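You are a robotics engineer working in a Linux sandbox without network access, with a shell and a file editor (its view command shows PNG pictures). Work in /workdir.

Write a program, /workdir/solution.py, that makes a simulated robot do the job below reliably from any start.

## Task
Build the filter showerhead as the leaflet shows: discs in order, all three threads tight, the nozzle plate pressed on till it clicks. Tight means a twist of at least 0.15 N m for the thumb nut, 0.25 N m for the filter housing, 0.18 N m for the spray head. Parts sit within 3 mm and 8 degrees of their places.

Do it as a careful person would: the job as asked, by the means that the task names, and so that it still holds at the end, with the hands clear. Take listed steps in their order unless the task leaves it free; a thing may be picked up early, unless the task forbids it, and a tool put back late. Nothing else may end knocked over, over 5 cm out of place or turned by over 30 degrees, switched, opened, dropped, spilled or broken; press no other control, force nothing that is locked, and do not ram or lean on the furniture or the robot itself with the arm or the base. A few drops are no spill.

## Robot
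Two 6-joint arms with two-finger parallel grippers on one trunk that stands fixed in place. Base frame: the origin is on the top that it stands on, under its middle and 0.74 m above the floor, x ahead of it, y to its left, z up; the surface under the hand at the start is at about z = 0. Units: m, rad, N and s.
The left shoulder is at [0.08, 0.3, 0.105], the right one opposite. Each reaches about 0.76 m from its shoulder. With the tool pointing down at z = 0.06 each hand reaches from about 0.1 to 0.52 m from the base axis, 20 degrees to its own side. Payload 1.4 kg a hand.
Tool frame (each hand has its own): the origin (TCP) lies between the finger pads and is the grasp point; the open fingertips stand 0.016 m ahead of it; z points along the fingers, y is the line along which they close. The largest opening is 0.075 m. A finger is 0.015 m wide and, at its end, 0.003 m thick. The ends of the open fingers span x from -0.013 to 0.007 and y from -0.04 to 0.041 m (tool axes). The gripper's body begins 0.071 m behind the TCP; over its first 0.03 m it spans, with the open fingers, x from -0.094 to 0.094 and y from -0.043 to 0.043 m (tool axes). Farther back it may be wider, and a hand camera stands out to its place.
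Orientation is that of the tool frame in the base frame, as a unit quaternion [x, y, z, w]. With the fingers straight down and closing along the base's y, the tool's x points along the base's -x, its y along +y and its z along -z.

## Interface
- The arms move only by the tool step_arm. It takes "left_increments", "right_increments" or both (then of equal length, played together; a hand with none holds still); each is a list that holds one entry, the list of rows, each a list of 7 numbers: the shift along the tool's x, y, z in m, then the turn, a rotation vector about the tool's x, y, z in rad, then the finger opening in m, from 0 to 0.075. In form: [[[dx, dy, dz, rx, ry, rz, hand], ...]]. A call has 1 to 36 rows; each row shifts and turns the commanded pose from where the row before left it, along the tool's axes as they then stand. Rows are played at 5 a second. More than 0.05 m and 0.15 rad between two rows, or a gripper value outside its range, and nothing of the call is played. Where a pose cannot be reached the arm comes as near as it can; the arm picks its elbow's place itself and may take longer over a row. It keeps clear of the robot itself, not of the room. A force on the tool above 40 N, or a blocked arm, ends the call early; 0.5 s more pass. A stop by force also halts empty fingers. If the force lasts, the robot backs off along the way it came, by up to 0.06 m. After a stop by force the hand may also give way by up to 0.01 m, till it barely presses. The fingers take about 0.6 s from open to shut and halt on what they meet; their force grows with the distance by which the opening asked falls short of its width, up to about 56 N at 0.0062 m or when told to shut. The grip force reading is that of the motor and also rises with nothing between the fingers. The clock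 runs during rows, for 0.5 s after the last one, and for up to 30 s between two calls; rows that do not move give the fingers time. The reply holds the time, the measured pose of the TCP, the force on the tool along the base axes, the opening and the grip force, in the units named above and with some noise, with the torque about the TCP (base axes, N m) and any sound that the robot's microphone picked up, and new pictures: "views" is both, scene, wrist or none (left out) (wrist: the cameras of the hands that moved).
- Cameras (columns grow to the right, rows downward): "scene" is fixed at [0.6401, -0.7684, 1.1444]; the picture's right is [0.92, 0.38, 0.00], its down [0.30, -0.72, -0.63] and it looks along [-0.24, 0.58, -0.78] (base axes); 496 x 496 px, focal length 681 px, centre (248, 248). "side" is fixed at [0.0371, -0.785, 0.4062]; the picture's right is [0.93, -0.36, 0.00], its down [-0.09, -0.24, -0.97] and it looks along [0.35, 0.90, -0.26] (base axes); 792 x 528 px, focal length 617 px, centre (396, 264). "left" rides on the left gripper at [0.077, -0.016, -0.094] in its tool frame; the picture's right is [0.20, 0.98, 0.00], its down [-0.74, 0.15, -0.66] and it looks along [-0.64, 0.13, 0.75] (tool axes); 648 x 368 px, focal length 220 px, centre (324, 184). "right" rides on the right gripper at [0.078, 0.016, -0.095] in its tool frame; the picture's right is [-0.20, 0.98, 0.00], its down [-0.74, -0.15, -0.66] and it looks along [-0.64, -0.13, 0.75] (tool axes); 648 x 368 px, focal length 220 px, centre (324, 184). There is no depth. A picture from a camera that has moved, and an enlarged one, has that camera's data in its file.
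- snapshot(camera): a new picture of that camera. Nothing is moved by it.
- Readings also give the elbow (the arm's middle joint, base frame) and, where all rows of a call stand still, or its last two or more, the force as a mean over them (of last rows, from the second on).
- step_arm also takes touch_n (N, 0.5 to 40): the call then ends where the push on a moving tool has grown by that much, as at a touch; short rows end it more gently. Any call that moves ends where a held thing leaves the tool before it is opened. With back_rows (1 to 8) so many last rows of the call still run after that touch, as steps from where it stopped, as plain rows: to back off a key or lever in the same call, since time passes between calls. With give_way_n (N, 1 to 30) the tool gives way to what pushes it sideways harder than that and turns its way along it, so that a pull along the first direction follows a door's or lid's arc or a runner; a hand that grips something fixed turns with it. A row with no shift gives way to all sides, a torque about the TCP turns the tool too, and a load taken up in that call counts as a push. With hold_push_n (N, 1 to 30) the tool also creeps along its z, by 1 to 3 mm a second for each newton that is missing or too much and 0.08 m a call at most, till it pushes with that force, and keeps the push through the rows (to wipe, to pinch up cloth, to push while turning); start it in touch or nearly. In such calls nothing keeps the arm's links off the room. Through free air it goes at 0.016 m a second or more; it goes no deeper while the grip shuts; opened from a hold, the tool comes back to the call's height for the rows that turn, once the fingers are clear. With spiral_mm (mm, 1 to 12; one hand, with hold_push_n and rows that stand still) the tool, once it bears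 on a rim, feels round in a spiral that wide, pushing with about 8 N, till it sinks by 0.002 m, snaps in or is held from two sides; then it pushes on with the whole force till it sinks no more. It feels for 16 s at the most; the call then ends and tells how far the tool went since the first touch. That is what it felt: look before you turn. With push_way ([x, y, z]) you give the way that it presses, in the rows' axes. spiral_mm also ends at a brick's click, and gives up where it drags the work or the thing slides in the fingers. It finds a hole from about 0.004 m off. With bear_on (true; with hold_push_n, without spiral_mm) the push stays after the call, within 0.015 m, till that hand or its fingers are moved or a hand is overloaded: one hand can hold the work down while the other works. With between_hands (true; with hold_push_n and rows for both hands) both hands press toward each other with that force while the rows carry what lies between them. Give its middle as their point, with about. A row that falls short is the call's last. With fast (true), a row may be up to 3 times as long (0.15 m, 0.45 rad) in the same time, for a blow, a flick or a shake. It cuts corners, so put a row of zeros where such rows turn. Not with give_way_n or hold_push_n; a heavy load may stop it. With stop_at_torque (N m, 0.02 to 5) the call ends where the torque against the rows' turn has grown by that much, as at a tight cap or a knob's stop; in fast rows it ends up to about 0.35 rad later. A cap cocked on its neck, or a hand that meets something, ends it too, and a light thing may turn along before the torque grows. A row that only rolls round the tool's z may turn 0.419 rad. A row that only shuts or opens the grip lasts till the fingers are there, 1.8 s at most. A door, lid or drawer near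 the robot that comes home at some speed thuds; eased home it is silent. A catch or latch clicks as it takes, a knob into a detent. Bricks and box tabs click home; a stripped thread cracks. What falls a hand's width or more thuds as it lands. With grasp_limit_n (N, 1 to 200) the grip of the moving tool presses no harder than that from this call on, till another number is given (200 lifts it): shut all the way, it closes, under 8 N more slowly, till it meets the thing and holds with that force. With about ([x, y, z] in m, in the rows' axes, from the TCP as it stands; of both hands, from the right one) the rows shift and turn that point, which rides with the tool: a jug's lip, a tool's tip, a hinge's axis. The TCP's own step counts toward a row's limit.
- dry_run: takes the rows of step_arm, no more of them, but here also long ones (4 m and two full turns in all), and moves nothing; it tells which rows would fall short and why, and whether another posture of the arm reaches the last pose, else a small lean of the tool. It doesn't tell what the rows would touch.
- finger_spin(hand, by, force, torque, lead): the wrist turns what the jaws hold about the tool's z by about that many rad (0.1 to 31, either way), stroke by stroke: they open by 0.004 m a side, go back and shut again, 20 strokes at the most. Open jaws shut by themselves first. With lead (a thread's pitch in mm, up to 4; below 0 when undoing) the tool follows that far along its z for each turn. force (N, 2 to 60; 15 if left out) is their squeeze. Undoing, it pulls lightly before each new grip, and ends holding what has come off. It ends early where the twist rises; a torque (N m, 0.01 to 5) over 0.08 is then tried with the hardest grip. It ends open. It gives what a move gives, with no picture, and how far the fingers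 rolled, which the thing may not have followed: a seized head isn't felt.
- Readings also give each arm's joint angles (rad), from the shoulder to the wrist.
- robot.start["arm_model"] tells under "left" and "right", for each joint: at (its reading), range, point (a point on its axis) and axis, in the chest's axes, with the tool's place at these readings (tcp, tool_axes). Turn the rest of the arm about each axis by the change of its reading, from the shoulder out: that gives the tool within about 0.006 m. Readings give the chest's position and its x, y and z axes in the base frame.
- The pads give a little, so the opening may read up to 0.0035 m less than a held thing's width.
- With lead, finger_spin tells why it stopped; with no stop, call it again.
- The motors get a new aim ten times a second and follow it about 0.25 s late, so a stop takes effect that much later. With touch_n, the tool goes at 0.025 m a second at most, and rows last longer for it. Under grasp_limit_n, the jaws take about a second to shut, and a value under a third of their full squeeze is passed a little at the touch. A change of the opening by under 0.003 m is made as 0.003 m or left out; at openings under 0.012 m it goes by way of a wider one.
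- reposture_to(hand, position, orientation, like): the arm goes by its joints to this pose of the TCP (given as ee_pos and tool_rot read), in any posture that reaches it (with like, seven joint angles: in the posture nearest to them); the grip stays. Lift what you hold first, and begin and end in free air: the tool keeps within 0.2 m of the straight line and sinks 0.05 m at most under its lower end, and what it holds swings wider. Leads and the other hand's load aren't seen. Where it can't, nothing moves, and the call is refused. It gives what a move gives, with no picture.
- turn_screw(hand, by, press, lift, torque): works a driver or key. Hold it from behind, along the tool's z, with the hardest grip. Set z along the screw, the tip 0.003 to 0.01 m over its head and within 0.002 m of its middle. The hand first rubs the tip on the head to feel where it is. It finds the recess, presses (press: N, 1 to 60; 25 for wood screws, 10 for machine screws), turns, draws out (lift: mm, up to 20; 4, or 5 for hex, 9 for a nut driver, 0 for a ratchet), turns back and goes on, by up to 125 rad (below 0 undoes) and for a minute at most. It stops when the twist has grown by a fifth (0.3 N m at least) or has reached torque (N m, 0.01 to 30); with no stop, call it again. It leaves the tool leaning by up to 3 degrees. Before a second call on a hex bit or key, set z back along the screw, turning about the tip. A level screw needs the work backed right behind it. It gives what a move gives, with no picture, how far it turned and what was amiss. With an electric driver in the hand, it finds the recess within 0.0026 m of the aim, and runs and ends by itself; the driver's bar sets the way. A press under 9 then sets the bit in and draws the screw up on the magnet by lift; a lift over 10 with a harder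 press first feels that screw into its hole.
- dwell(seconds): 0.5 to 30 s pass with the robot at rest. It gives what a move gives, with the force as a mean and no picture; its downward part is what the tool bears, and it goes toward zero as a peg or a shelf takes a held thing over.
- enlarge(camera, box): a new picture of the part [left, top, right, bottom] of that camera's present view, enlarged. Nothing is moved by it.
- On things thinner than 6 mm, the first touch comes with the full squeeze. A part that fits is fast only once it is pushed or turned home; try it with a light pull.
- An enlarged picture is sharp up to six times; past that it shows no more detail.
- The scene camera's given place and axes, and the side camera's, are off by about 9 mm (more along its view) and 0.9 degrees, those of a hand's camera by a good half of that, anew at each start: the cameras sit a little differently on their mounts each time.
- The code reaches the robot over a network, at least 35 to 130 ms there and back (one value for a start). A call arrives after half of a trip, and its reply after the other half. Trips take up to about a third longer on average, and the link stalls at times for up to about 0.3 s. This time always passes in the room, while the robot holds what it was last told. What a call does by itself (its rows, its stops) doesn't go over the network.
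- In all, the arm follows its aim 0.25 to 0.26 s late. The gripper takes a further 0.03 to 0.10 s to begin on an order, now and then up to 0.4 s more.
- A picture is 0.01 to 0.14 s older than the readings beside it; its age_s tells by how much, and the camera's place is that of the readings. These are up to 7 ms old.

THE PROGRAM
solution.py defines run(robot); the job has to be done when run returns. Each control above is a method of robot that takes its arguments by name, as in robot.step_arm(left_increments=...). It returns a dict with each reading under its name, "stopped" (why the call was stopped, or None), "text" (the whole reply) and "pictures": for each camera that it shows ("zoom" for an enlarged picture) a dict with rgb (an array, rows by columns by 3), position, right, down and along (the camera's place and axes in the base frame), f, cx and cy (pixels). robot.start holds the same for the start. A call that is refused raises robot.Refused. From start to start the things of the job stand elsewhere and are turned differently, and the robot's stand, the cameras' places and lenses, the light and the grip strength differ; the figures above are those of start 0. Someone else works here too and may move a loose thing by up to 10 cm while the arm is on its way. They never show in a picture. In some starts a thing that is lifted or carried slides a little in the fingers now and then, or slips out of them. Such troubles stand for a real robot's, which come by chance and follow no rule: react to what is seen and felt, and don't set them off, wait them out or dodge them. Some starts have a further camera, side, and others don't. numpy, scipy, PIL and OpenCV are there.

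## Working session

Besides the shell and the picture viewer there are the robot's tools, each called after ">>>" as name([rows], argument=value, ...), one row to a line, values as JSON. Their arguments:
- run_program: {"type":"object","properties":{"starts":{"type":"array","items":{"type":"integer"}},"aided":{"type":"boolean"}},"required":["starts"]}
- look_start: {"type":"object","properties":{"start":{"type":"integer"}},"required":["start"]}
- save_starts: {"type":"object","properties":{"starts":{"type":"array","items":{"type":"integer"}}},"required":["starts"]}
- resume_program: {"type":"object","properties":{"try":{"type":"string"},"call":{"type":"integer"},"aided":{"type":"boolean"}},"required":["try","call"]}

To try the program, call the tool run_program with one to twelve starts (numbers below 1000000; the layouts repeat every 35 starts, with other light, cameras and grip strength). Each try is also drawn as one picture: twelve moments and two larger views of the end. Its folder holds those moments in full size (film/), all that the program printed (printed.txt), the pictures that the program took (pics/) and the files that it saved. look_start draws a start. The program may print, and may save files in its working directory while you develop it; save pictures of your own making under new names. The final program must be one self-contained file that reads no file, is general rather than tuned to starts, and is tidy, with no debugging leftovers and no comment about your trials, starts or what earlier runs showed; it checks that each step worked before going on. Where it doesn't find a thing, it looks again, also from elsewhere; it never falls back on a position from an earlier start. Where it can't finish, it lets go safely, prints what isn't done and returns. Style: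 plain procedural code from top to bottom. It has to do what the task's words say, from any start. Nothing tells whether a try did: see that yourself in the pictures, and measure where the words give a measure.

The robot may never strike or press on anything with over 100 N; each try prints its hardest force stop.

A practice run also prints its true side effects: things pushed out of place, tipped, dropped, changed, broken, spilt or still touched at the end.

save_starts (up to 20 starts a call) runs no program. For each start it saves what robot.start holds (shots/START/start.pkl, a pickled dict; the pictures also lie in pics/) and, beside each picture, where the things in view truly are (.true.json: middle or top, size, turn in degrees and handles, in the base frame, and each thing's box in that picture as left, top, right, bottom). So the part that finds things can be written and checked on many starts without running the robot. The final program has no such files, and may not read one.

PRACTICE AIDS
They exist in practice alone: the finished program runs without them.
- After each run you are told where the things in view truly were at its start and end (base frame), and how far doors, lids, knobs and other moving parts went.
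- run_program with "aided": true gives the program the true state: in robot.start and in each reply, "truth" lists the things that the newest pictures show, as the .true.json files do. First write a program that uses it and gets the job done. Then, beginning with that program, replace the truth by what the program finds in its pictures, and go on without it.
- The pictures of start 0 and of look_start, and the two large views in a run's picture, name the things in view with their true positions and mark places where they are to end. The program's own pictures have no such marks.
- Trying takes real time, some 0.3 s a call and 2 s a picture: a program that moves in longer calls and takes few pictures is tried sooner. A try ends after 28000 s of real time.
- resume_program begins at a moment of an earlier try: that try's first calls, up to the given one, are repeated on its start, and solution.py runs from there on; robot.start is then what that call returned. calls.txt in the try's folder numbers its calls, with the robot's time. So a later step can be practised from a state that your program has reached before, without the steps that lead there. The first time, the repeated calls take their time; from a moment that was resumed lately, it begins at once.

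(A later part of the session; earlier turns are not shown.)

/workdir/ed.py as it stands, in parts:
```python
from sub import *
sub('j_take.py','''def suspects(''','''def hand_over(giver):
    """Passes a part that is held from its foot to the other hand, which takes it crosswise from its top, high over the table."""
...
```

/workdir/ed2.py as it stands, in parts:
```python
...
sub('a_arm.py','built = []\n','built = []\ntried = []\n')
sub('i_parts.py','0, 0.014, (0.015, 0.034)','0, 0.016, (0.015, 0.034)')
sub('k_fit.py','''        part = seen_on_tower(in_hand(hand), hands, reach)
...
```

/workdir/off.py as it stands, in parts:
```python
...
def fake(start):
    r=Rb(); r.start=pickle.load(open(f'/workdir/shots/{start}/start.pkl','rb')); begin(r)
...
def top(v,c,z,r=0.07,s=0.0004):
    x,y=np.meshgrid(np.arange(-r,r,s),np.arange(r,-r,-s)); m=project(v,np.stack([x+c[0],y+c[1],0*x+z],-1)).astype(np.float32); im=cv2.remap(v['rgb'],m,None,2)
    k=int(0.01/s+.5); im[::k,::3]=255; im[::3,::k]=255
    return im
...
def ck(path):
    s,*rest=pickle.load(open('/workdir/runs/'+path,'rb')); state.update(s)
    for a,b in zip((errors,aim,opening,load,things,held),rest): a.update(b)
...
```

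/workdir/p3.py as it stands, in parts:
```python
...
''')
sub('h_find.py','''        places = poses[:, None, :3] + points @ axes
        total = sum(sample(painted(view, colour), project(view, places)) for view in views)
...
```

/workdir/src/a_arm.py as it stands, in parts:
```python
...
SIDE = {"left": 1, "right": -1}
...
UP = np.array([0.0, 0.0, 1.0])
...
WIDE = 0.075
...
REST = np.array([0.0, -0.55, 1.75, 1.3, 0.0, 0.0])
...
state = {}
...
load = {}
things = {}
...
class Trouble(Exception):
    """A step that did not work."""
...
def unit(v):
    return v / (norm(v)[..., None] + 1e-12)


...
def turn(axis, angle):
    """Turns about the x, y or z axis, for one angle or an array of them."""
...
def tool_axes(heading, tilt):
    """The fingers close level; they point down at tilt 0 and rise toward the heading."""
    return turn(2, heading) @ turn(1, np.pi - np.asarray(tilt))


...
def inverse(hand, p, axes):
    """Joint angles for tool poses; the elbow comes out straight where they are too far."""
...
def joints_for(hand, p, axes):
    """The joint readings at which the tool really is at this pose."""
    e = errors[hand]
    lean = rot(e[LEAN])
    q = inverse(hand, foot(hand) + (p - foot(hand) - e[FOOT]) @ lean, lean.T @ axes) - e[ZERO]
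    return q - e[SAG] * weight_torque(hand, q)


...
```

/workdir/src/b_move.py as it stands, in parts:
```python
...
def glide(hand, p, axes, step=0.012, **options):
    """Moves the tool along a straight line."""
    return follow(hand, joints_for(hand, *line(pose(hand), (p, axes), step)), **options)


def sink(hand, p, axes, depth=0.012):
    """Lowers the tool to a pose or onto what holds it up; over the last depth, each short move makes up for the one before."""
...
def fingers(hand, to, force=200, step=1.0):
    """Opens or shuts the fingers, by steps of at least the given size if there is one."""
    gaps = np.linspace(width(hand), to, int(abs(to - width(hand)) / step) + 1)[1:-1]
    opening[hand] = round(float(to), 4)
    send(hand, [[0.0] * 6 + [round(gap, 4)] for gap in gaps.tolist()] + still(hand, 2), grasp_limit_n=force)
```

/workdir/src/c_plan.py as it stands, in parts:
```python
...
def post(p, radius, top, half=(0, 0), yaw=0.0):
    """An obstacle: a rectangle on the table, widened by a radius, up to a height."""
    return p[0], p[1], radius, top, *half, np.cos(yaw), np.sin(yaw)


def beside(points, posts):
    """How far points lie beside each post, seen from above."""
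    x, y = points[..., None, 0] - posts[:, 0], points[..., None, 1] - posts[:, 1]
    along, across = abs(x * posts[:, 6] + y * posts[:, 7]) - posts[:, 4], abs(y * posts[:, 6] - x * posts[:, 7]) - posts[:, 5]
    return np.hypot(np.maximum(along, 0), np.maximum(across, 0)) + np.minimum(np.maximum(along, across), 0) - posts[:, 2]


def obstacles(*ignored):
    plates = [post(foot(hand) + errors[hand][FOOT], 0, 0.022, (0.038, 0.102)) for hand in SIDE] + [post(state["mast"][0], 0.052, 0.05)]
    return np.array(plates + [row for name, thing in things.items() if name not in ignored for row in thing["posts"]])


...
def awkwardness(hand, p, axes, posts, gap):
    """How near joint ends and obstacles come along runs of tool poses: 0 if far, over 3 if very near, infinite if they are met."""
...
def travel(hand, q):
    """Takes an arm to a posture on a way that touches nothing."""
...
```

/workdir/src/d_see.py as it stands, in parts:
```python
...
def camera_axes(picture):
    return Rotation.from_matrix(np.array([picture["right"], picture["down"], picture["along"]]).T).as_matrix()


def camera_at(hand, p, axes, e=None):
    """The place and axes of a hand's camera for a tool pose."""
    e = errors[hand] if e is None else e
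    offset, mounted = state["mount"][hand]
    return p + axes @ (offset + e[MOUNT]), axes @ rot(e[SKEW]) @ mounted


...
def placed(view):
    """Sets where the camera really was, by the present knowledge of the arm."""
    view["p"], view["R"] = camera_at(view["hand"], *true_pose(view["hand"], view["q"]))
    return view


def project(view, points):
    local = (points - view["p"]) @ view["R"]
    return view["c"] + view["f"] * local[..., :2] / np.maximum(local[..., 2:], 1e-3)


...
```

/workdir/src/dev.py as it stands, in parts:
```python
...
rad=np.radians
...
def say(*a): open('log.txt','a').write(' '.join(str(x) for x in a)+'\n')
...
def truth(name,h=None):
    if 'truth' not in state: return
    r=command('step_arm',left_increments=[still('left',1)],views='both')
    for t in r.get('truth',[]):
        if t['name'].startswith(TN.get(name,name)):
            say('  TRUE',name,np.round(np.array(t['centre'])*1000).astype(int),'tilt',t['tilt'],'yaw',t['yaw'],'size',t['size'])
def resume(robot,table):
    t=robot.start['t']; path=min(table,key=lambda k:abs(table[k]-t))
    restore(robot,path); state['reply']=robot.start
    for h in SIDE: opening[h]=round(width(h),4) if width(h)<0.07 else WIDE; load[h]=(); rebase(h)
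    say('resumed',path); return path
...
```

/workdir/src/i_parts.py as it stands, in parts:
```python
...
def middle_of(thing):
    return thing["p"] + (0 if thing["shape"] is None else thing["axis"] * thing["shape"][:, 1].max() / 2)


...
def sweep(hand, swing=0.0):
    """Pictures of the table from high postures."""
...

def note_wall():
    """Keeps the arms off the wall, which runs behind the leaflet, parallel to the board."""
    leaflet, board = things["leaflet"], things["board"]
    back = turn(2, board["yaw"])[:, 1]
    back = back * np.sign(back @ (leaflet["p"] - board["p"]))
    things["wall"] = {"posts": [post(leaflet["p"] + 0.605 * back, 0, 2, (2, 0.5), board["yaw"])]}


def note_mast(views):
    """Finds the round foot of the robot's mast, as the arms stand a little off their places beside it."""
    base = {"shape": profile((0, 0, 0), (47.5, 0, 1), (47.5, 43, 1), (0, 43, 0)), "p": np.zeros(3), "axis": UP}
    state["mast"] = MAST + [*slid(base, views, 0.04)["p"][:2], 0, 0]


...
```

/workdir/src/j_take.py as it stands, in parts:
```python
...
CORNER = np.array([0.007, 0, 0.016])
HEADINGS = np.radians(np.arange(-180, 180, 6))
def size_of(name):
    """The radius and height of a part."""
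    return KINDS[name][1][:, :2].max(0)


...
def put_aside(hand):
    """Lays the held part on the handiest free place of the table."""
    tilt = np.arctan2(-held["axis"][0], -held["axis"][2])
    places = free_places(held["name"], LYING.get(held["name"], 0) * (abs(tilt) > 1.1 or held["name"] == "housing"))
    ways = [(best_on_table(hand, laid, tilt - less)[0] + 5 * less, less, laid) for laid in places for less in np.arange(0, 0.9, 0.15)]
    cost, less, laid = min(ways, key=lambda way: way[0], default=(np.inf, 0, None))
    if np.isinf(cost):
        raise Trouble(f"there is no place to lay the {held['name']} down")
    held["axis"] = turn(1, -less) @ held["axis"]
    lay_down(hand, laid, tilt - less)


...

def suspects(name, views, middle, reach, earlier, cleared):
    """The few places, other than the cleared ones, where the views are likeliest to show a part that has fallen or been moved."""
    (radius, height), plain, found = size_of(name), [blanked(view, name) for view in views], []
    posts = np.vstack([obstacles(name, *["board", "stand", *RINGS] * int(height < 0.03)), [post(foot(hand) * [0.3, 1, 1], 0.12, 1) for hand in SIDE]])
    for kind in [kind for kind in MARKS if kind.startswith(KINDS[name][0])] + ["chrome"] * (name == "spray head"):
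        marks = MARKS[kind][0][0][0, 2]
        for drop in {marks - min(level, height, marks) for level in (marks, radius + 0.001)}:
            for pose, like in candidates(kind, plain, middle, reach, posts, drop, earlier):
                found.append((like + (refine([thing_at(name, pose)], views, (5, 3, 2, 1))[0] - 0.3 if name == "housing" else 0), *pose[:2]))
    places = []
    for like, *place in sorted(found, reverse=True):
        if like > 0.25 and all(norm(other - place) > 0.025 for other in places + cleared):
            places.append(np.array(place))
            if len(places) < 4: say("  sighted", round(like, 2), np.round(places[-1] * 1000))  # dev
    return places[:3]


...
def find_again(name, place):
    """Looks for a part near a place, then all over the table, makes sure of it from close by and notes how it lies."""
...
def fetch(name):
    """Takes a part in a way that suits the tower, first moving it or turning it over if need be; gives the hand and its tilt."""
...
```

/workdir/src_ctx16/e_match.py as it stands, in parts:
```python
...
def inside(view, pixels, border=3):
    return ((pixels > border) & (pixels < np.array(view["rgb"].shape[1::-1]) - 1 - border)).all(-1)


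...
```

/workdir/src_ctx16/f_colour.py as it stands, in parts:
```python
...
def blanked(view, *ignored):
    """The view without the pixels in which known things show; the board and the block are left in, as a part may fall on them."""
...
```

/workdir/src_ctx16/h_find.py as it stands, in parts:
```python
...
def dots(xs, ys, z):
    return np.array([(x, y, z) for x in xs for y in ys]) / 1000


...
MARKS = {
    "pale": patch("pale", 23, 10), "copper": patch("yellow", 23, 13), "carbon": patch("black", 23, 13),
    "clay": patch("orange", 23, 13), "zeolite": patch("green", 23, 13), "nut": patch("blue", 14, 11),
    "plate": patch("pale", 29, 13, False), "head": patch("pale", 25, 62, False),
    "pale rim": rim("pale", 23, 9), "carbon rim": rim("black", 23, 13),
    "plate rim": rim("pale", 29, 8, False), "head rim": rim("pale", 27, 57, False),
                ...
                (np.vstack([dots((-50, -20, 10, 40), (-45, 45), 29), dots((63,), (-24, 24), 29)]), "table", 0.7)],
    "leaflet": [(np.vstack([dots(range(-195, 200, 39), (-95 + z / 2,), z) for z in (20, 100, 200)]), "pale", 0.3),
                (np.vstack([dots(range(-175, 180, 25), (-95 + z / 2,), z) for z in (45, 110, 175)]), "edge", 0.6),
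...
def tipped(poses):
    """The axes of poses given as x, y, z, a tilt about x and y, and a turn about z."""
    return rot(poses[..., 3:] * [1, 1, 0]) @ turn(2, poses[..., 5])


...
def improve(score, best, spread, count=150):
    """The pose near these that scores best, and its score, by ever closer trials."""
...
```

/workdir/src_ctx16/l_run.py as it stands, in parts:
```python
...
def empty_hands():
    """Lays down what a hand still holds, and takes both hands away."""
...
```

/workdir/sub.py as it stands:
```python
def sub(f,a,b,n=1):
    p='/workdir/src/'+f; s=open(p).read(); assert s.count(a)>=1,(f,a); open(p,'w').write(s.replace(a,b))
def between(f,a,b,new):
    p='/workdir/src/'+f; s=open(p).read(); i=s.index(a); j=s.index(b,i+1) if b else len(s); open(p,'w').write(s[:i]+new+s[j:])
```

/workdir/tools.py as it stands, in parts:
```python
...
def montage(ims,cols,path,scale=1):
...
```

```bash
cd /workdir && cat > t_sw.py <<'E'
from off import *
def pics(d,lo,hi):
    V=[]
    for f in sorted(glob.glob(f'runs/{d}/pics/*.json'),key=lambda f:int(os.path.basename(f).split('_')[0])):
        n,h=os.path.basename(f)[:-5].split('_')[:2]
        if h in SIDE and lo<=int(n)<=hi:
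            j=json.load(open(f)); off_,mounted=state['mount'][h]; A=camera_axes(j)@mounted.T; p=np.array(j['position'])-A@off_
            V.append(placed(dict(hand=h,q=inverse(h,p,A),gap=WIDE,other=(REST,WIDE),rgb=cv2.imread(f[:-4]+'png')[...,::-1].copy(),f=j['f'],c=np.array([j['cx'],j['cy']])-0.5)))
    return V
if __name__=='__main__':
    fake(0); ck('094_start1149/ck_thumb_nut.pkl')
    V=pics('094_start1149',910,941); E=pickle.load(open('runs/094_start1149/views_66.pkl','rb'))
    c=np.array([0.438,-0.364,0.029]); ims=[]
    w=things['wall']['posts'][0]; print(beside(c,np.array([w])))
    for S in (V,E):
        row=[top(v,c,0.029,0.15,0.0012) for v in S if inside(v,project(v,c[None]),5).all()]
        ims+=row+[np.zeros_like(row[0])]*(-len(row)%5)
    montage(ims,5,'m.png',1)
    poses=np.array([[*c[:2],0,0,0,y] for y in rad(np.arange(0,360,15))])
    print(improve(partial(likeness,'housing',V),poses,[0.01,0.01,0,0,0,0.1]))
    P=[blanked(v,'housing') for v in V]
    print(improve(partial(likeness,'housing',P),poses,[0.01,0.01,0,0,0,0.1]))
E
python t_sw.py
```

```text
[-0.0082]
(array([ 0.4388, -0.3657,  0.    ,  0.    ,  0.    ,  0.6132]), np.float32(0.7591668))
(array([ 0.4319, -0.3725,  0.    ,  0.    ,  0.    ,  3.7297]), np.float32(0.54034054))
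```

View /workdir/m.png

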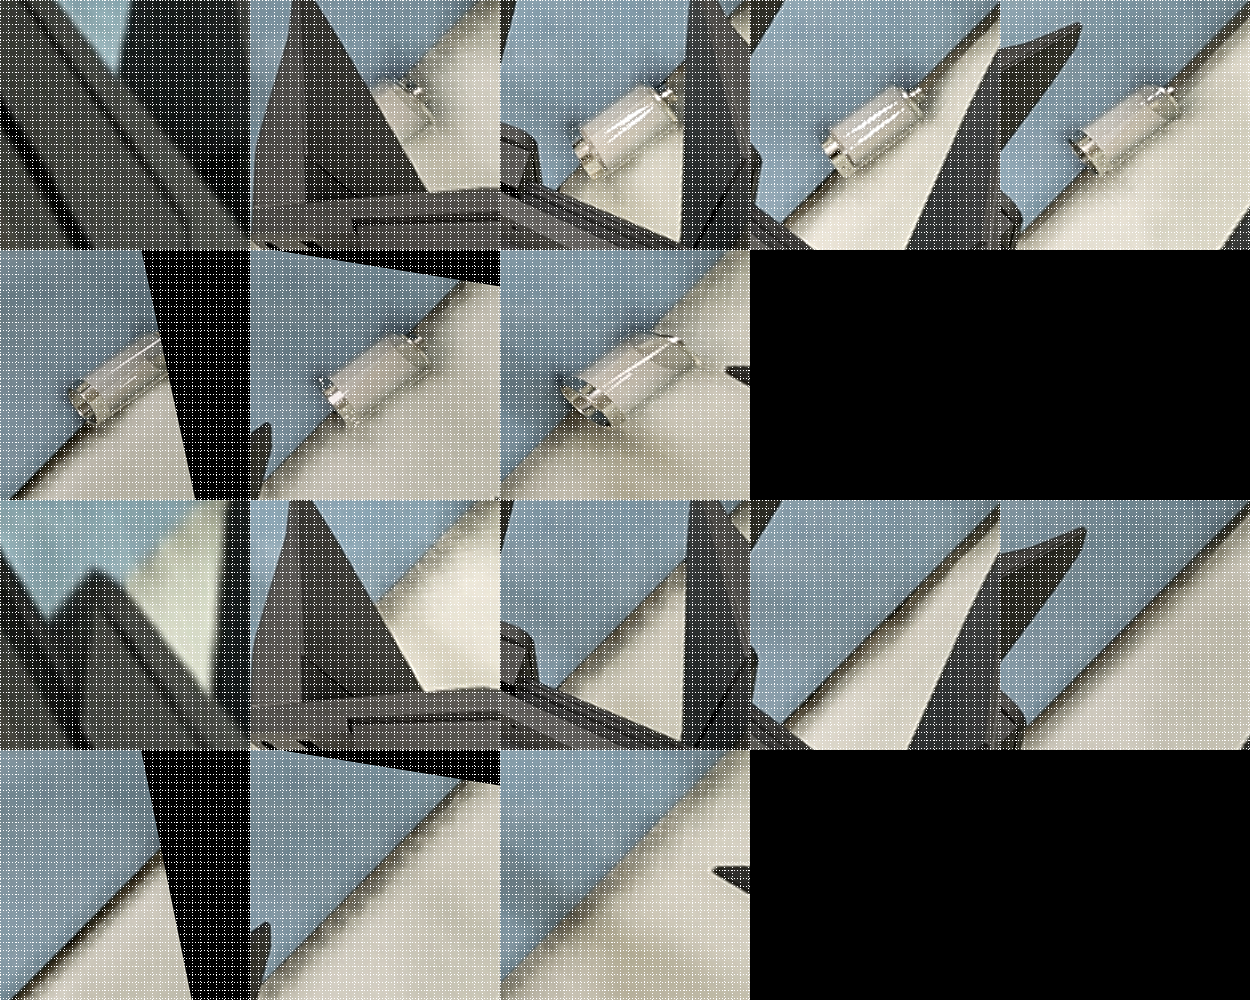

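```bash
cd /workdir && cat > t_wall.py <<'E'
from off import *
import time
MARKS["wall"]=[(dots(range(-800,801,40),(-25,-8),0),"table",1),(dots(range(-800,801,40),(8,25),0),"table",-1)]
for d in sorted(glob.glob('runs/08[149]_start*')+glob.glob('runs/094_start*')):
    s=int(d.split('start')[1]); f=sorted(glob.glob(d+'/views_*.pkl'))
    fake(0); things.clear(); ck(d[5:]+'/ck_survey.pkl')
    V=pickle.load(open(f[0],'rb'))
    for v in V:
        h=v['hand']; off_,mounted=camera_at(h,np.zeros(3),np.eye(3)); A=v['R']@mounted.T
        v.update(q=joints_for(h,v['p']-A@off_,A),gap=WIDE,other=(REST,WIDE)); del v['open']
    t0=time.time()
    leaflet, board = things["leaflet"], things["board"]
    back = turn(2, board["yaw"])[:, 1]
    back = back * np.sign(back @ (leaflet["p"] - board["p"]))
    g=np.array([[*(leaflet['p']+y*back),0,0,np.arctan2(-back[0],back[1])] for y in np.arange(0.08,0.19,0.02)])
    e,like=improve(partial(likeness,'wall',V),g,[0.01,0.01,0,0,0,0.05])
    n=turn(2,e[5])[:,1]
    print(s,round(float(like),2),'yaw',np.degrees([g[0,5],e[5]]).round(1),'from leaflet',round((e[:3]-leaflet['p'])@n*1000),'from stand',round((e[:3]-things['stand']['p'])@n*1000),round(time.time()-t0,1), round((e[:3]-[0.4388,-0.3657,0])@n*1000) if s==1149 else '')
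E
python t_wall.py
```

```text
1029 0.33 yaw [-90.1 -89.8] from leaflet 128 from stand 415 1.7 
1031 0.39 yaw [-135.2 -134.6] from leaflet 133 from stand 415 1.4 
1035 0.4 yaw [-90.7 -89.4] from leaflet 138 from stand 411 1.4 
1037 0.37 yaw [-90.8 -89.8] from leaflet 131 from stand 417 1.4 
1038 0.36 yaw [-90.5 -89.2] from leaflet 152 from stand 412 1.4 
1040 0.41 yaw [-136.1 -134.9] from leaflet 170 from stand 416 1.4 
1050 0.4 yaw [-90.1 -90.3] from leaflet 130 from stand 416 1.5 
1051 0.38 yaw [-89.9 -89.8] from leaflet 149 from stand 414 1.4 
1052 0.41 yaw [-91.7 -90.3] from leaflet 169 from stand 416 1.4 
1055 0.38 yaw [-90.2 -90.4] from leaflet 149 from stand 415 1.4 
1056 0.43 yaw [-135.8 -135.1] from leaflet 147 from stand 419 1.4 
1079 0.36 yaw [-131.4 -134. ] from leaflet 126 from stand 416 1.4 
1088 0.37 yaw [-135.7 -134.6] from leaflet 137 from stand 416 1.4 
1093 0.4 yaw [-134.2 -134.2] from leaflet 169 from stand 414 1.4 
1097 0.37 yaw [-88.8 -89.4] from leaflet 160 from stand 414 1.4 
1102 0.38 yaw [-91.6 -90.6] from leaflet 129 from stand 417 1.4 
1103 0.38 yaw [-89.8 -89.1] from leaflet 144 from stand 416 1.5 
1117 0.35 yaw [-90.6 -89.9] from leaflet 124 from stand 415 1.5 
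1121 0.4 yaw [-89.3 -90. ] from leaflet 152 from stand 415 1.5 
1128 0.42 yaw [-134.5 -134.1] from leaflet 173 from stand 416 1.4 
1130 0.39 yaw [-135.9 -135.5] from leaflet 123 from stand 416 1.4 
1144 0.35 yaw [-89.7 -90.3] from leaflet 187 from stand 417 1.4 
1149 0.39 yaw [-133.6 -134.2] from leaflet 129 from stand 418 1.5 12
1150 0.4 yaw [-135.7 -135.3] from leaflet 137 from stand 417 1.5 
```

```bash
cd /workdir && python - <<'E'
from sub import *
sub('h_find.py','''    "leaflet": [(np.vstack''','''    "table's edge": [(dots(range(-800, 801, 40), (-25, -8), 0), "table", 1), (dots(range(-800, 801, 40), (8, 25), 0), "table", -1)],
    "leaflet": [(np.vstack''')
between('i_parts.py','def note_wall():','def note_mast','''def note_wall(views):
    """Keeps the arms off the wall, which runs along the table's edge behind the leaflet, parallel to the board."""
    leaflet, across = things["leaflet"]["p"], turn(2, things["board"]["yaw"])[:, 1]
    back = across * np.sign(across @ (leaflet - things["board"]["p"]))
    guesses = [[*(leaflet + behind * back), 0, 0, np.arctan2(-back[0], back[1])] for behind in np.arange(0.08, 0.21, 0.02)]
    edge = improve(partial(likeness, "table's edge", views), np.array(guesses), [0.01, 0.01, 0, 0, 0, 0.05])[0]
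    things["wall"] = {"posts": [post(edge[:3] + 0.51 * tipped(edge)[:, 1], 0, 2, (2, 0.5), edge[5])]}
    say("wall", round((edge[:3] - things["stand"]["p"]) @ tipped(edge)[:, 1] * 1000), np.degrees(edge[5]).round(1))  # dev


''')
sub('i_parts.py','    note_wall()\n','    note_wall(wide)\n')
sub('j_take.py','def suspects(','''def roll_out(name):
    """Rolls a part that lies too close to something toward the open table, with the shut fingertips on its top; tells whether it could."""
    middle, radius, across = middle_of(things[name]), size_of(name)[0], unit(np.cross(things[name]["axis"], UP))
    out = max((across, -across), key=lambda way: beside(middle + 0.05 * way, obstacles(name)).min())
    tips = middle + np.c_[[-0.012, -0.012, 0.05, 0.06]] * out + (radius + np.c_[[0.03, -0.006, -0.004, 0.03]]) * UP
    axes = np.vstack([tool_axes(HEADINGS, tilt) for tilt in (0.3, 0.7, 1.05)])
    p = tips - (axes @ CORNER)[:, None]
    costs = {hand: awkwardness(hand, p, axes[:, None], obstacles(name), 0) + 0.2 * axes[:, :, 2] @ out for hand in SIDE}
    hand = min(SIDE, key=lambda hand: costs[hand].min())
    k = costs[hand].argmin()
    say("  roll", hand, costs[hand][k], axes[k, :, 2], out)  # dev
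    if np.isinf(costs[hand][k]):
        return False
    fingers(hand, 0)
    travel(hand, joints_for(hand, p[k, 0], axes[k]))
    sink(hand, p[k, 1], axes[k])
    for point in p[k, 2:]:
        glide(hand, point, axes[k], 0.004)
    find_again(name, middle + 0.04 * out)
    return True


def suspects(''')
sub('j_take.py','''        if np.isinf(cost):
            raise Trouble(f"neither hand can take the {name}")
''','''        if np.isinf(cost):
            if name == "housing" and roll_out(name):
                continue
            raise Trouble(f"neither hand can take the {name}")
''')
E
cat sub.py; grep -n "def note_wall" -A14 src/i_parts.py; sed -n '824,832p' runs/094_start1149/calls.txt; cat e70.py
```

```text
def sub(f,a,b,n=1):
    p='/workdir/src/'+f; s=open(p).read(); assert s.count(a)>=1,(f,a); open(p,'w').write(s.replace(a,b))
def between(f,a,b,new):
    p='/workdir/src/'+f; s=open(p).read(); i=s.index(a); j=s.index(b,i+1) if b else len(s); open(p,'w').write(s[:i]+new+s[j:])
159:def note_wall(views):
160-    """Keeps the arms off the wall, which runs along the table's edge behind the leaflet, parallel to the board."""
161-    leaflet, across = things["leaflet"]["p"], turn(2, things["board"]["yaw"])[:, 1]
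162-    back = across * np.sign(across @ (leaflet - things["board"]["p"]))
163-    guesses = [[*(leaflet + behind * back), 0, 0, np.arctan2(-back[0], back[1])] for behind in np.arange(0.08, 0.21, 0.02)]
164-    edge = improve(partial(likeness, "table's edge", views), np.array(guesses), [0.01, 0.01, 0, 0, 0, 0.05])[0]
165-    things["wall"] = {"posts": [post(edge[:3] + 0.51 * tipped(edge)[:, 1], 0, 2, (2, 0.5), edge[5])]}
166-    say("wall", round((edge[:3] - things["stand"]["p"]) @ tipped(edge)[:, 1] * 1000), np.degrees(edge[5]).round(1))  # dev
167-
168-
169-def note_mast(views):
170-    """Finds the round foot of the robot's mast, as the arms stand a little off their places beside it."""
171-    base = {"shape": profile((0, 0, 0), (47.5, 0, 1), (47.5, 43, 1), (0, 43, 0)), "p": np.zeros(3), "axis": UP}
172-    state["mast"] = MAST + [*slid(base, views, 0.04)["p"][:2], 0, 0]
173-
824 1318.9 s step_arm
825 1320.9 s step_arm
826 1322.7 s step_arm
827 1323.5 s reposture_to
828 1324.2 s reposture_to
829 1329.8 s step_arm
830 1332.4 s step_arm
831 1335.1 s step_arm
832 1335.1 s enlarge


def run(robot):
    resume(robot,{'084_start1052/ck_thumb_nut.pkl':0})
    try:
        empty_hands()
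        find_again('housing',np.array([0.381,0.085,0]))
        fit('housing'); say('DONE')
    except Trouble as t: print('stopped',t)
    empty_hands()
```

```bash
cd /workdir && python - <<'E'
from sub import *
sub('j_take.py','if name == "housing" and roll_out(name):','if name == "housing" and abs(things[name]["axis"][2]) < 0.2 and roll_out(name):')
E
cat > e75.py <<'E'


def run(robot):
    resume(robot,{'094_start1149/ck_thumb_nut.pkl':0})
    try:
        empty_hands()
        note_wall(sweep('left')+sweep('right'))
        find_again('housing',np.array([0.36,-0.26,0]))
        hand,tilt=fetch('housing'); truth('housing'); say('DONE')
    except Trouble as t: print('stopped',t)
    empty_hands()
E
sh mk.sh e75.py
```

```text
(no output)
```

>>> resume_program(try="094_start1149", call=828, aided=true)

```text
start 1149: the program ran to its end; ended at 1541 s after 101 calls; force stops 0; side effects: none; picture: runs/095_start1149/film.png
truly, at the start (base frame, m): housing seal middle [0.124, -0.004, 0.02], turned -135.0 degrees; mesh screen middle [0.47, 0.103, 0.004], turned -84.0 degrees; copper filter disc middle [0.309, 0.356, 0.007], turned 57.0 degrees; calcium filter disc middle [0.436, 0.242, 0.007], turned -130.0 degrees; carbon filter disc middle [0.378, 0.032, 0.007], turned 10.0 degrees; clay filter disc middle [0.208, 0.276, 0.007], turned 91.0 degrees; zeolite filter disc middle [0.139, 0.134, 0.007], turned 77.0 degrees; mesh screen middle [0.499, 0.303, 0.004], turned -77.0 degrees; flow limiter middle [0.063, 0.124, 0.01], turned -44.0 degrees; rubber washer middle [0.08, -0.046, 0.016], turned -144.0 degrees; thumb nut middle [0.507, 0.161, 0.007], turned -99.0 degrees; filter housing middle [0.219, -0.041, 0.029], turned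 -60.0 degrees; spray head middle [0.261, -0.125, 0.031], turned -86.0 degrees; nozzle plate middle [0.008, -0.12, 0.007], turned 11.0 degrees; leaflet middle [0.695, 0.052, 0.133], turned -132.0 degrees; masking tape middle [0.12, -0.559, 0.013], turned -140.0 degrees
truly, at the end (base frame, m): housing seal middle [0.29, 0.064, 0.063], turned -138.0 degrees; mesh screen middle [0.29, 0.063, 0.151], turned -124.0 degrees; copper filter disc middle [0.29, 0.063, 0.089], turned -5.0 degrees; calcium filter disc middle [0.29, 0.063, 0.101], turned -176.0 degrees; carbon filter disc middle [0.29, 0.063, 0.114], turned 20.0 degrees; clay filter disc middle [0.29, 0.063, 0.127], turned -3.0 degrees; zeolite filter disc middle [0.29, 0.063, 0.14], turned 158.0 degrees; mesh screen middle [0.29, 0.063, 0.078], turned -123.0 degrees; flow limiter middle [0.063, 0.124, 0.01], turned -44.0 degrees; rubber washer middle [0.08, -0.046, 0.016], turned -144.0 degrees; thumb nut middle [0.29, 0.064, 0.161], turned -143.0 degrees; filter housing middle [0.431, -0.366, 0.028], turned 125.0 degrees; spray head middle [0.261, -0.125, 0.031], turned -86.0 degrees; nozzle plate middle [0.008, -0.12, 0.007], turned 11.0 degrees; masking tape middle [0.12, -0.559, 0.013], turned -140.0 degrees
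stopped neither hand can take the housing
```

```bash
cd /workdir && cat runs/095_start1149/log.txt | cut -c1-200 | head -70
```

```text
resumed 094_start1149/ck_thumb_nut.pkl
wall 416 -134.4
  sighted 0.55 [ 384. -316.]
  sighted 0.54 [ 210. -127.]
  sighted 0.54 [ 238. -440.]
  found 0.16 [ 397. -332.   64.] [0.42 0.65 0.64]
  found 0.18 [ 239. -107.   54.] [ 0.73 -0.26 -0.64]
  found 0.16 [ 250. -445.   50.] [-0.86 -0.38  0.34]
  found 0.26 [ 385. -250.   58.] [-0.55  0.55 -0.62]
  sighted 0.76 [ 439. -365.]
  sighted 0.56 [ 211. -524.]
  sighted 0.54 [ 175. -519.]
  found 0.53 [ 443. -366.   29.] [ 0.84  0.55 -0.01]
housing None inf shift (inf, None)
  roll left inf [-0.2955 -0.     -0.9553] [-0.5455  0.8381 -0.    ]
```

```bash
cd /workdir && ls && wc -l src/*.py && grep -n "roll_out" src/*.py && cat e75.py
```

```text
A.lst
B.lst
T0.pkl
W.pkl
a.txt
a1.py
a10.py
a2.py
a3.py
a4.py
a5.py
a6.py
a7.py
a8.py
a9.py
all0.pkl
b.txt
cal1.py
cal2.py
cal3.py
cal4.py
cb.py
dr.py
e1.py
e10.py
e11.py
e12.py
e13.py
e14.py
e15.py
e16.py
e17.py
e18.py
e19.py
e2.py
e20.py
e21.py
e22.py
e23.py
e24.py
e25.py
e26.py
e27.py
e28.py
e29.py
e3.py
e30.py
e4.py
e5.py
e50.py
e51.py
e52.py
e53.py
e54.py
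e55.py
e6.py
e60.py
e61.py
e7.py
e70.py
e71.py
e72.py
e73.py
e74.py
e75.py
e8.py
e9.py
ed.py
ed1.py
ed2.py
ed3.py
ed4.py
err0.pkl
err13.pkl
err20.pkl
err8.pkl
explib.py
f1.txt
f2.txt
f3.txt
feas.py
final.py
fine0.pkl
fine12.pkl
fine13.pkl
fine16.pkl
fine20.pkl
fine24.pkl
fine29.pkl
fine3.pkl
fine30.pkl
fine33.pkl
fine6.pkl
fine8.pkl
geo1.py
id0.pkl
id0b.pkl
id12.pkl
id13.pkl
id16.pkl
id20.pkl
id24.pkl
id29.pkl
id3.pkl
id30.pkl
id33.pkl
id6.pkl
id8.pkl
id_tmp.pkl
kin.py
lib0.py
log.txt
m.png
m_s.png
m_w.png
mem.py
mk.sh
mkfinal.py
mkres.py
mon.txt
off.py
p1.py
p2.py
p3.py
p4.py
p5.py
pics
plan.py
res.py
ringx.py
rough.pkl
runs
shots
solution.py
src
src_ctx11
src_ctx12
src_ctx13
src_ctx14
src_ctx15
src_ctx16
src_ctx5
src_ctx6
src_ctx7
src_ctx9
start0
sub.py
summ.py
t.py
t1.py
t_a.py
t_abs.py
t_align.py
t_b.py
t_c.py
t_col.py
t_dent.py
t_dry.py
t_ext.py
t_ext2.py
t_ext3.py
t_f.py
t_far.py
t_g.py
t_h.py
t_i.py
t_j.py
t_k.py
t_l.py
t_l8.py
t_m.py
t_m8.py
t_m9.py
t_n.py
t_o.py
t_p.py
t_pl.py
t_q.py
t_reach.py
t_ring.py
t_ring2.py
t_s.py
t_seal.py
t_sw.py
t_t.py
t_u.py
t_v.py
t_w.py
t_wall.py
t_x.py
t_y.py
t_z.py
tf.py
tools.py
tops.pkl
tr.py
vis.py
why.py
x0.py
x1.py
x2.py
x3.py
   196 src/a_arm.py
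   118 src/b_move.py
   137 src/c_plan.py
    63 src/d_see.py
    55 src/dev.py
   139 src/e_match.py
   107 src/f_colour.py
   122 src/g_calib.py
   119 src/h_find.py
   256 src/i_parts.py
   482 src/j_take.py
   349 src/k_fit.py
   110 src/l_run.py
  2253 total
src/j_take.py:345:def roll_out(name):
src/j_take.py:466:            if name == "housing" and abs(things[name]["axis"][2]) < 0.2 and roll_out(name):


def run(robot):
    resume(robot,{'094_start1149/ck_thumb_nut.pkl':0})
    try:
        empty_hands()
        note_wall(sweep('left')+sweep('right'))
        find_again('housing',np.array([0.36,-0.26,0]))
        hand,tilt=fetch('housing'); truth('housing'); say('DONE')
    except Trouble as t: print('stopped',t)
    empty_hands()
```

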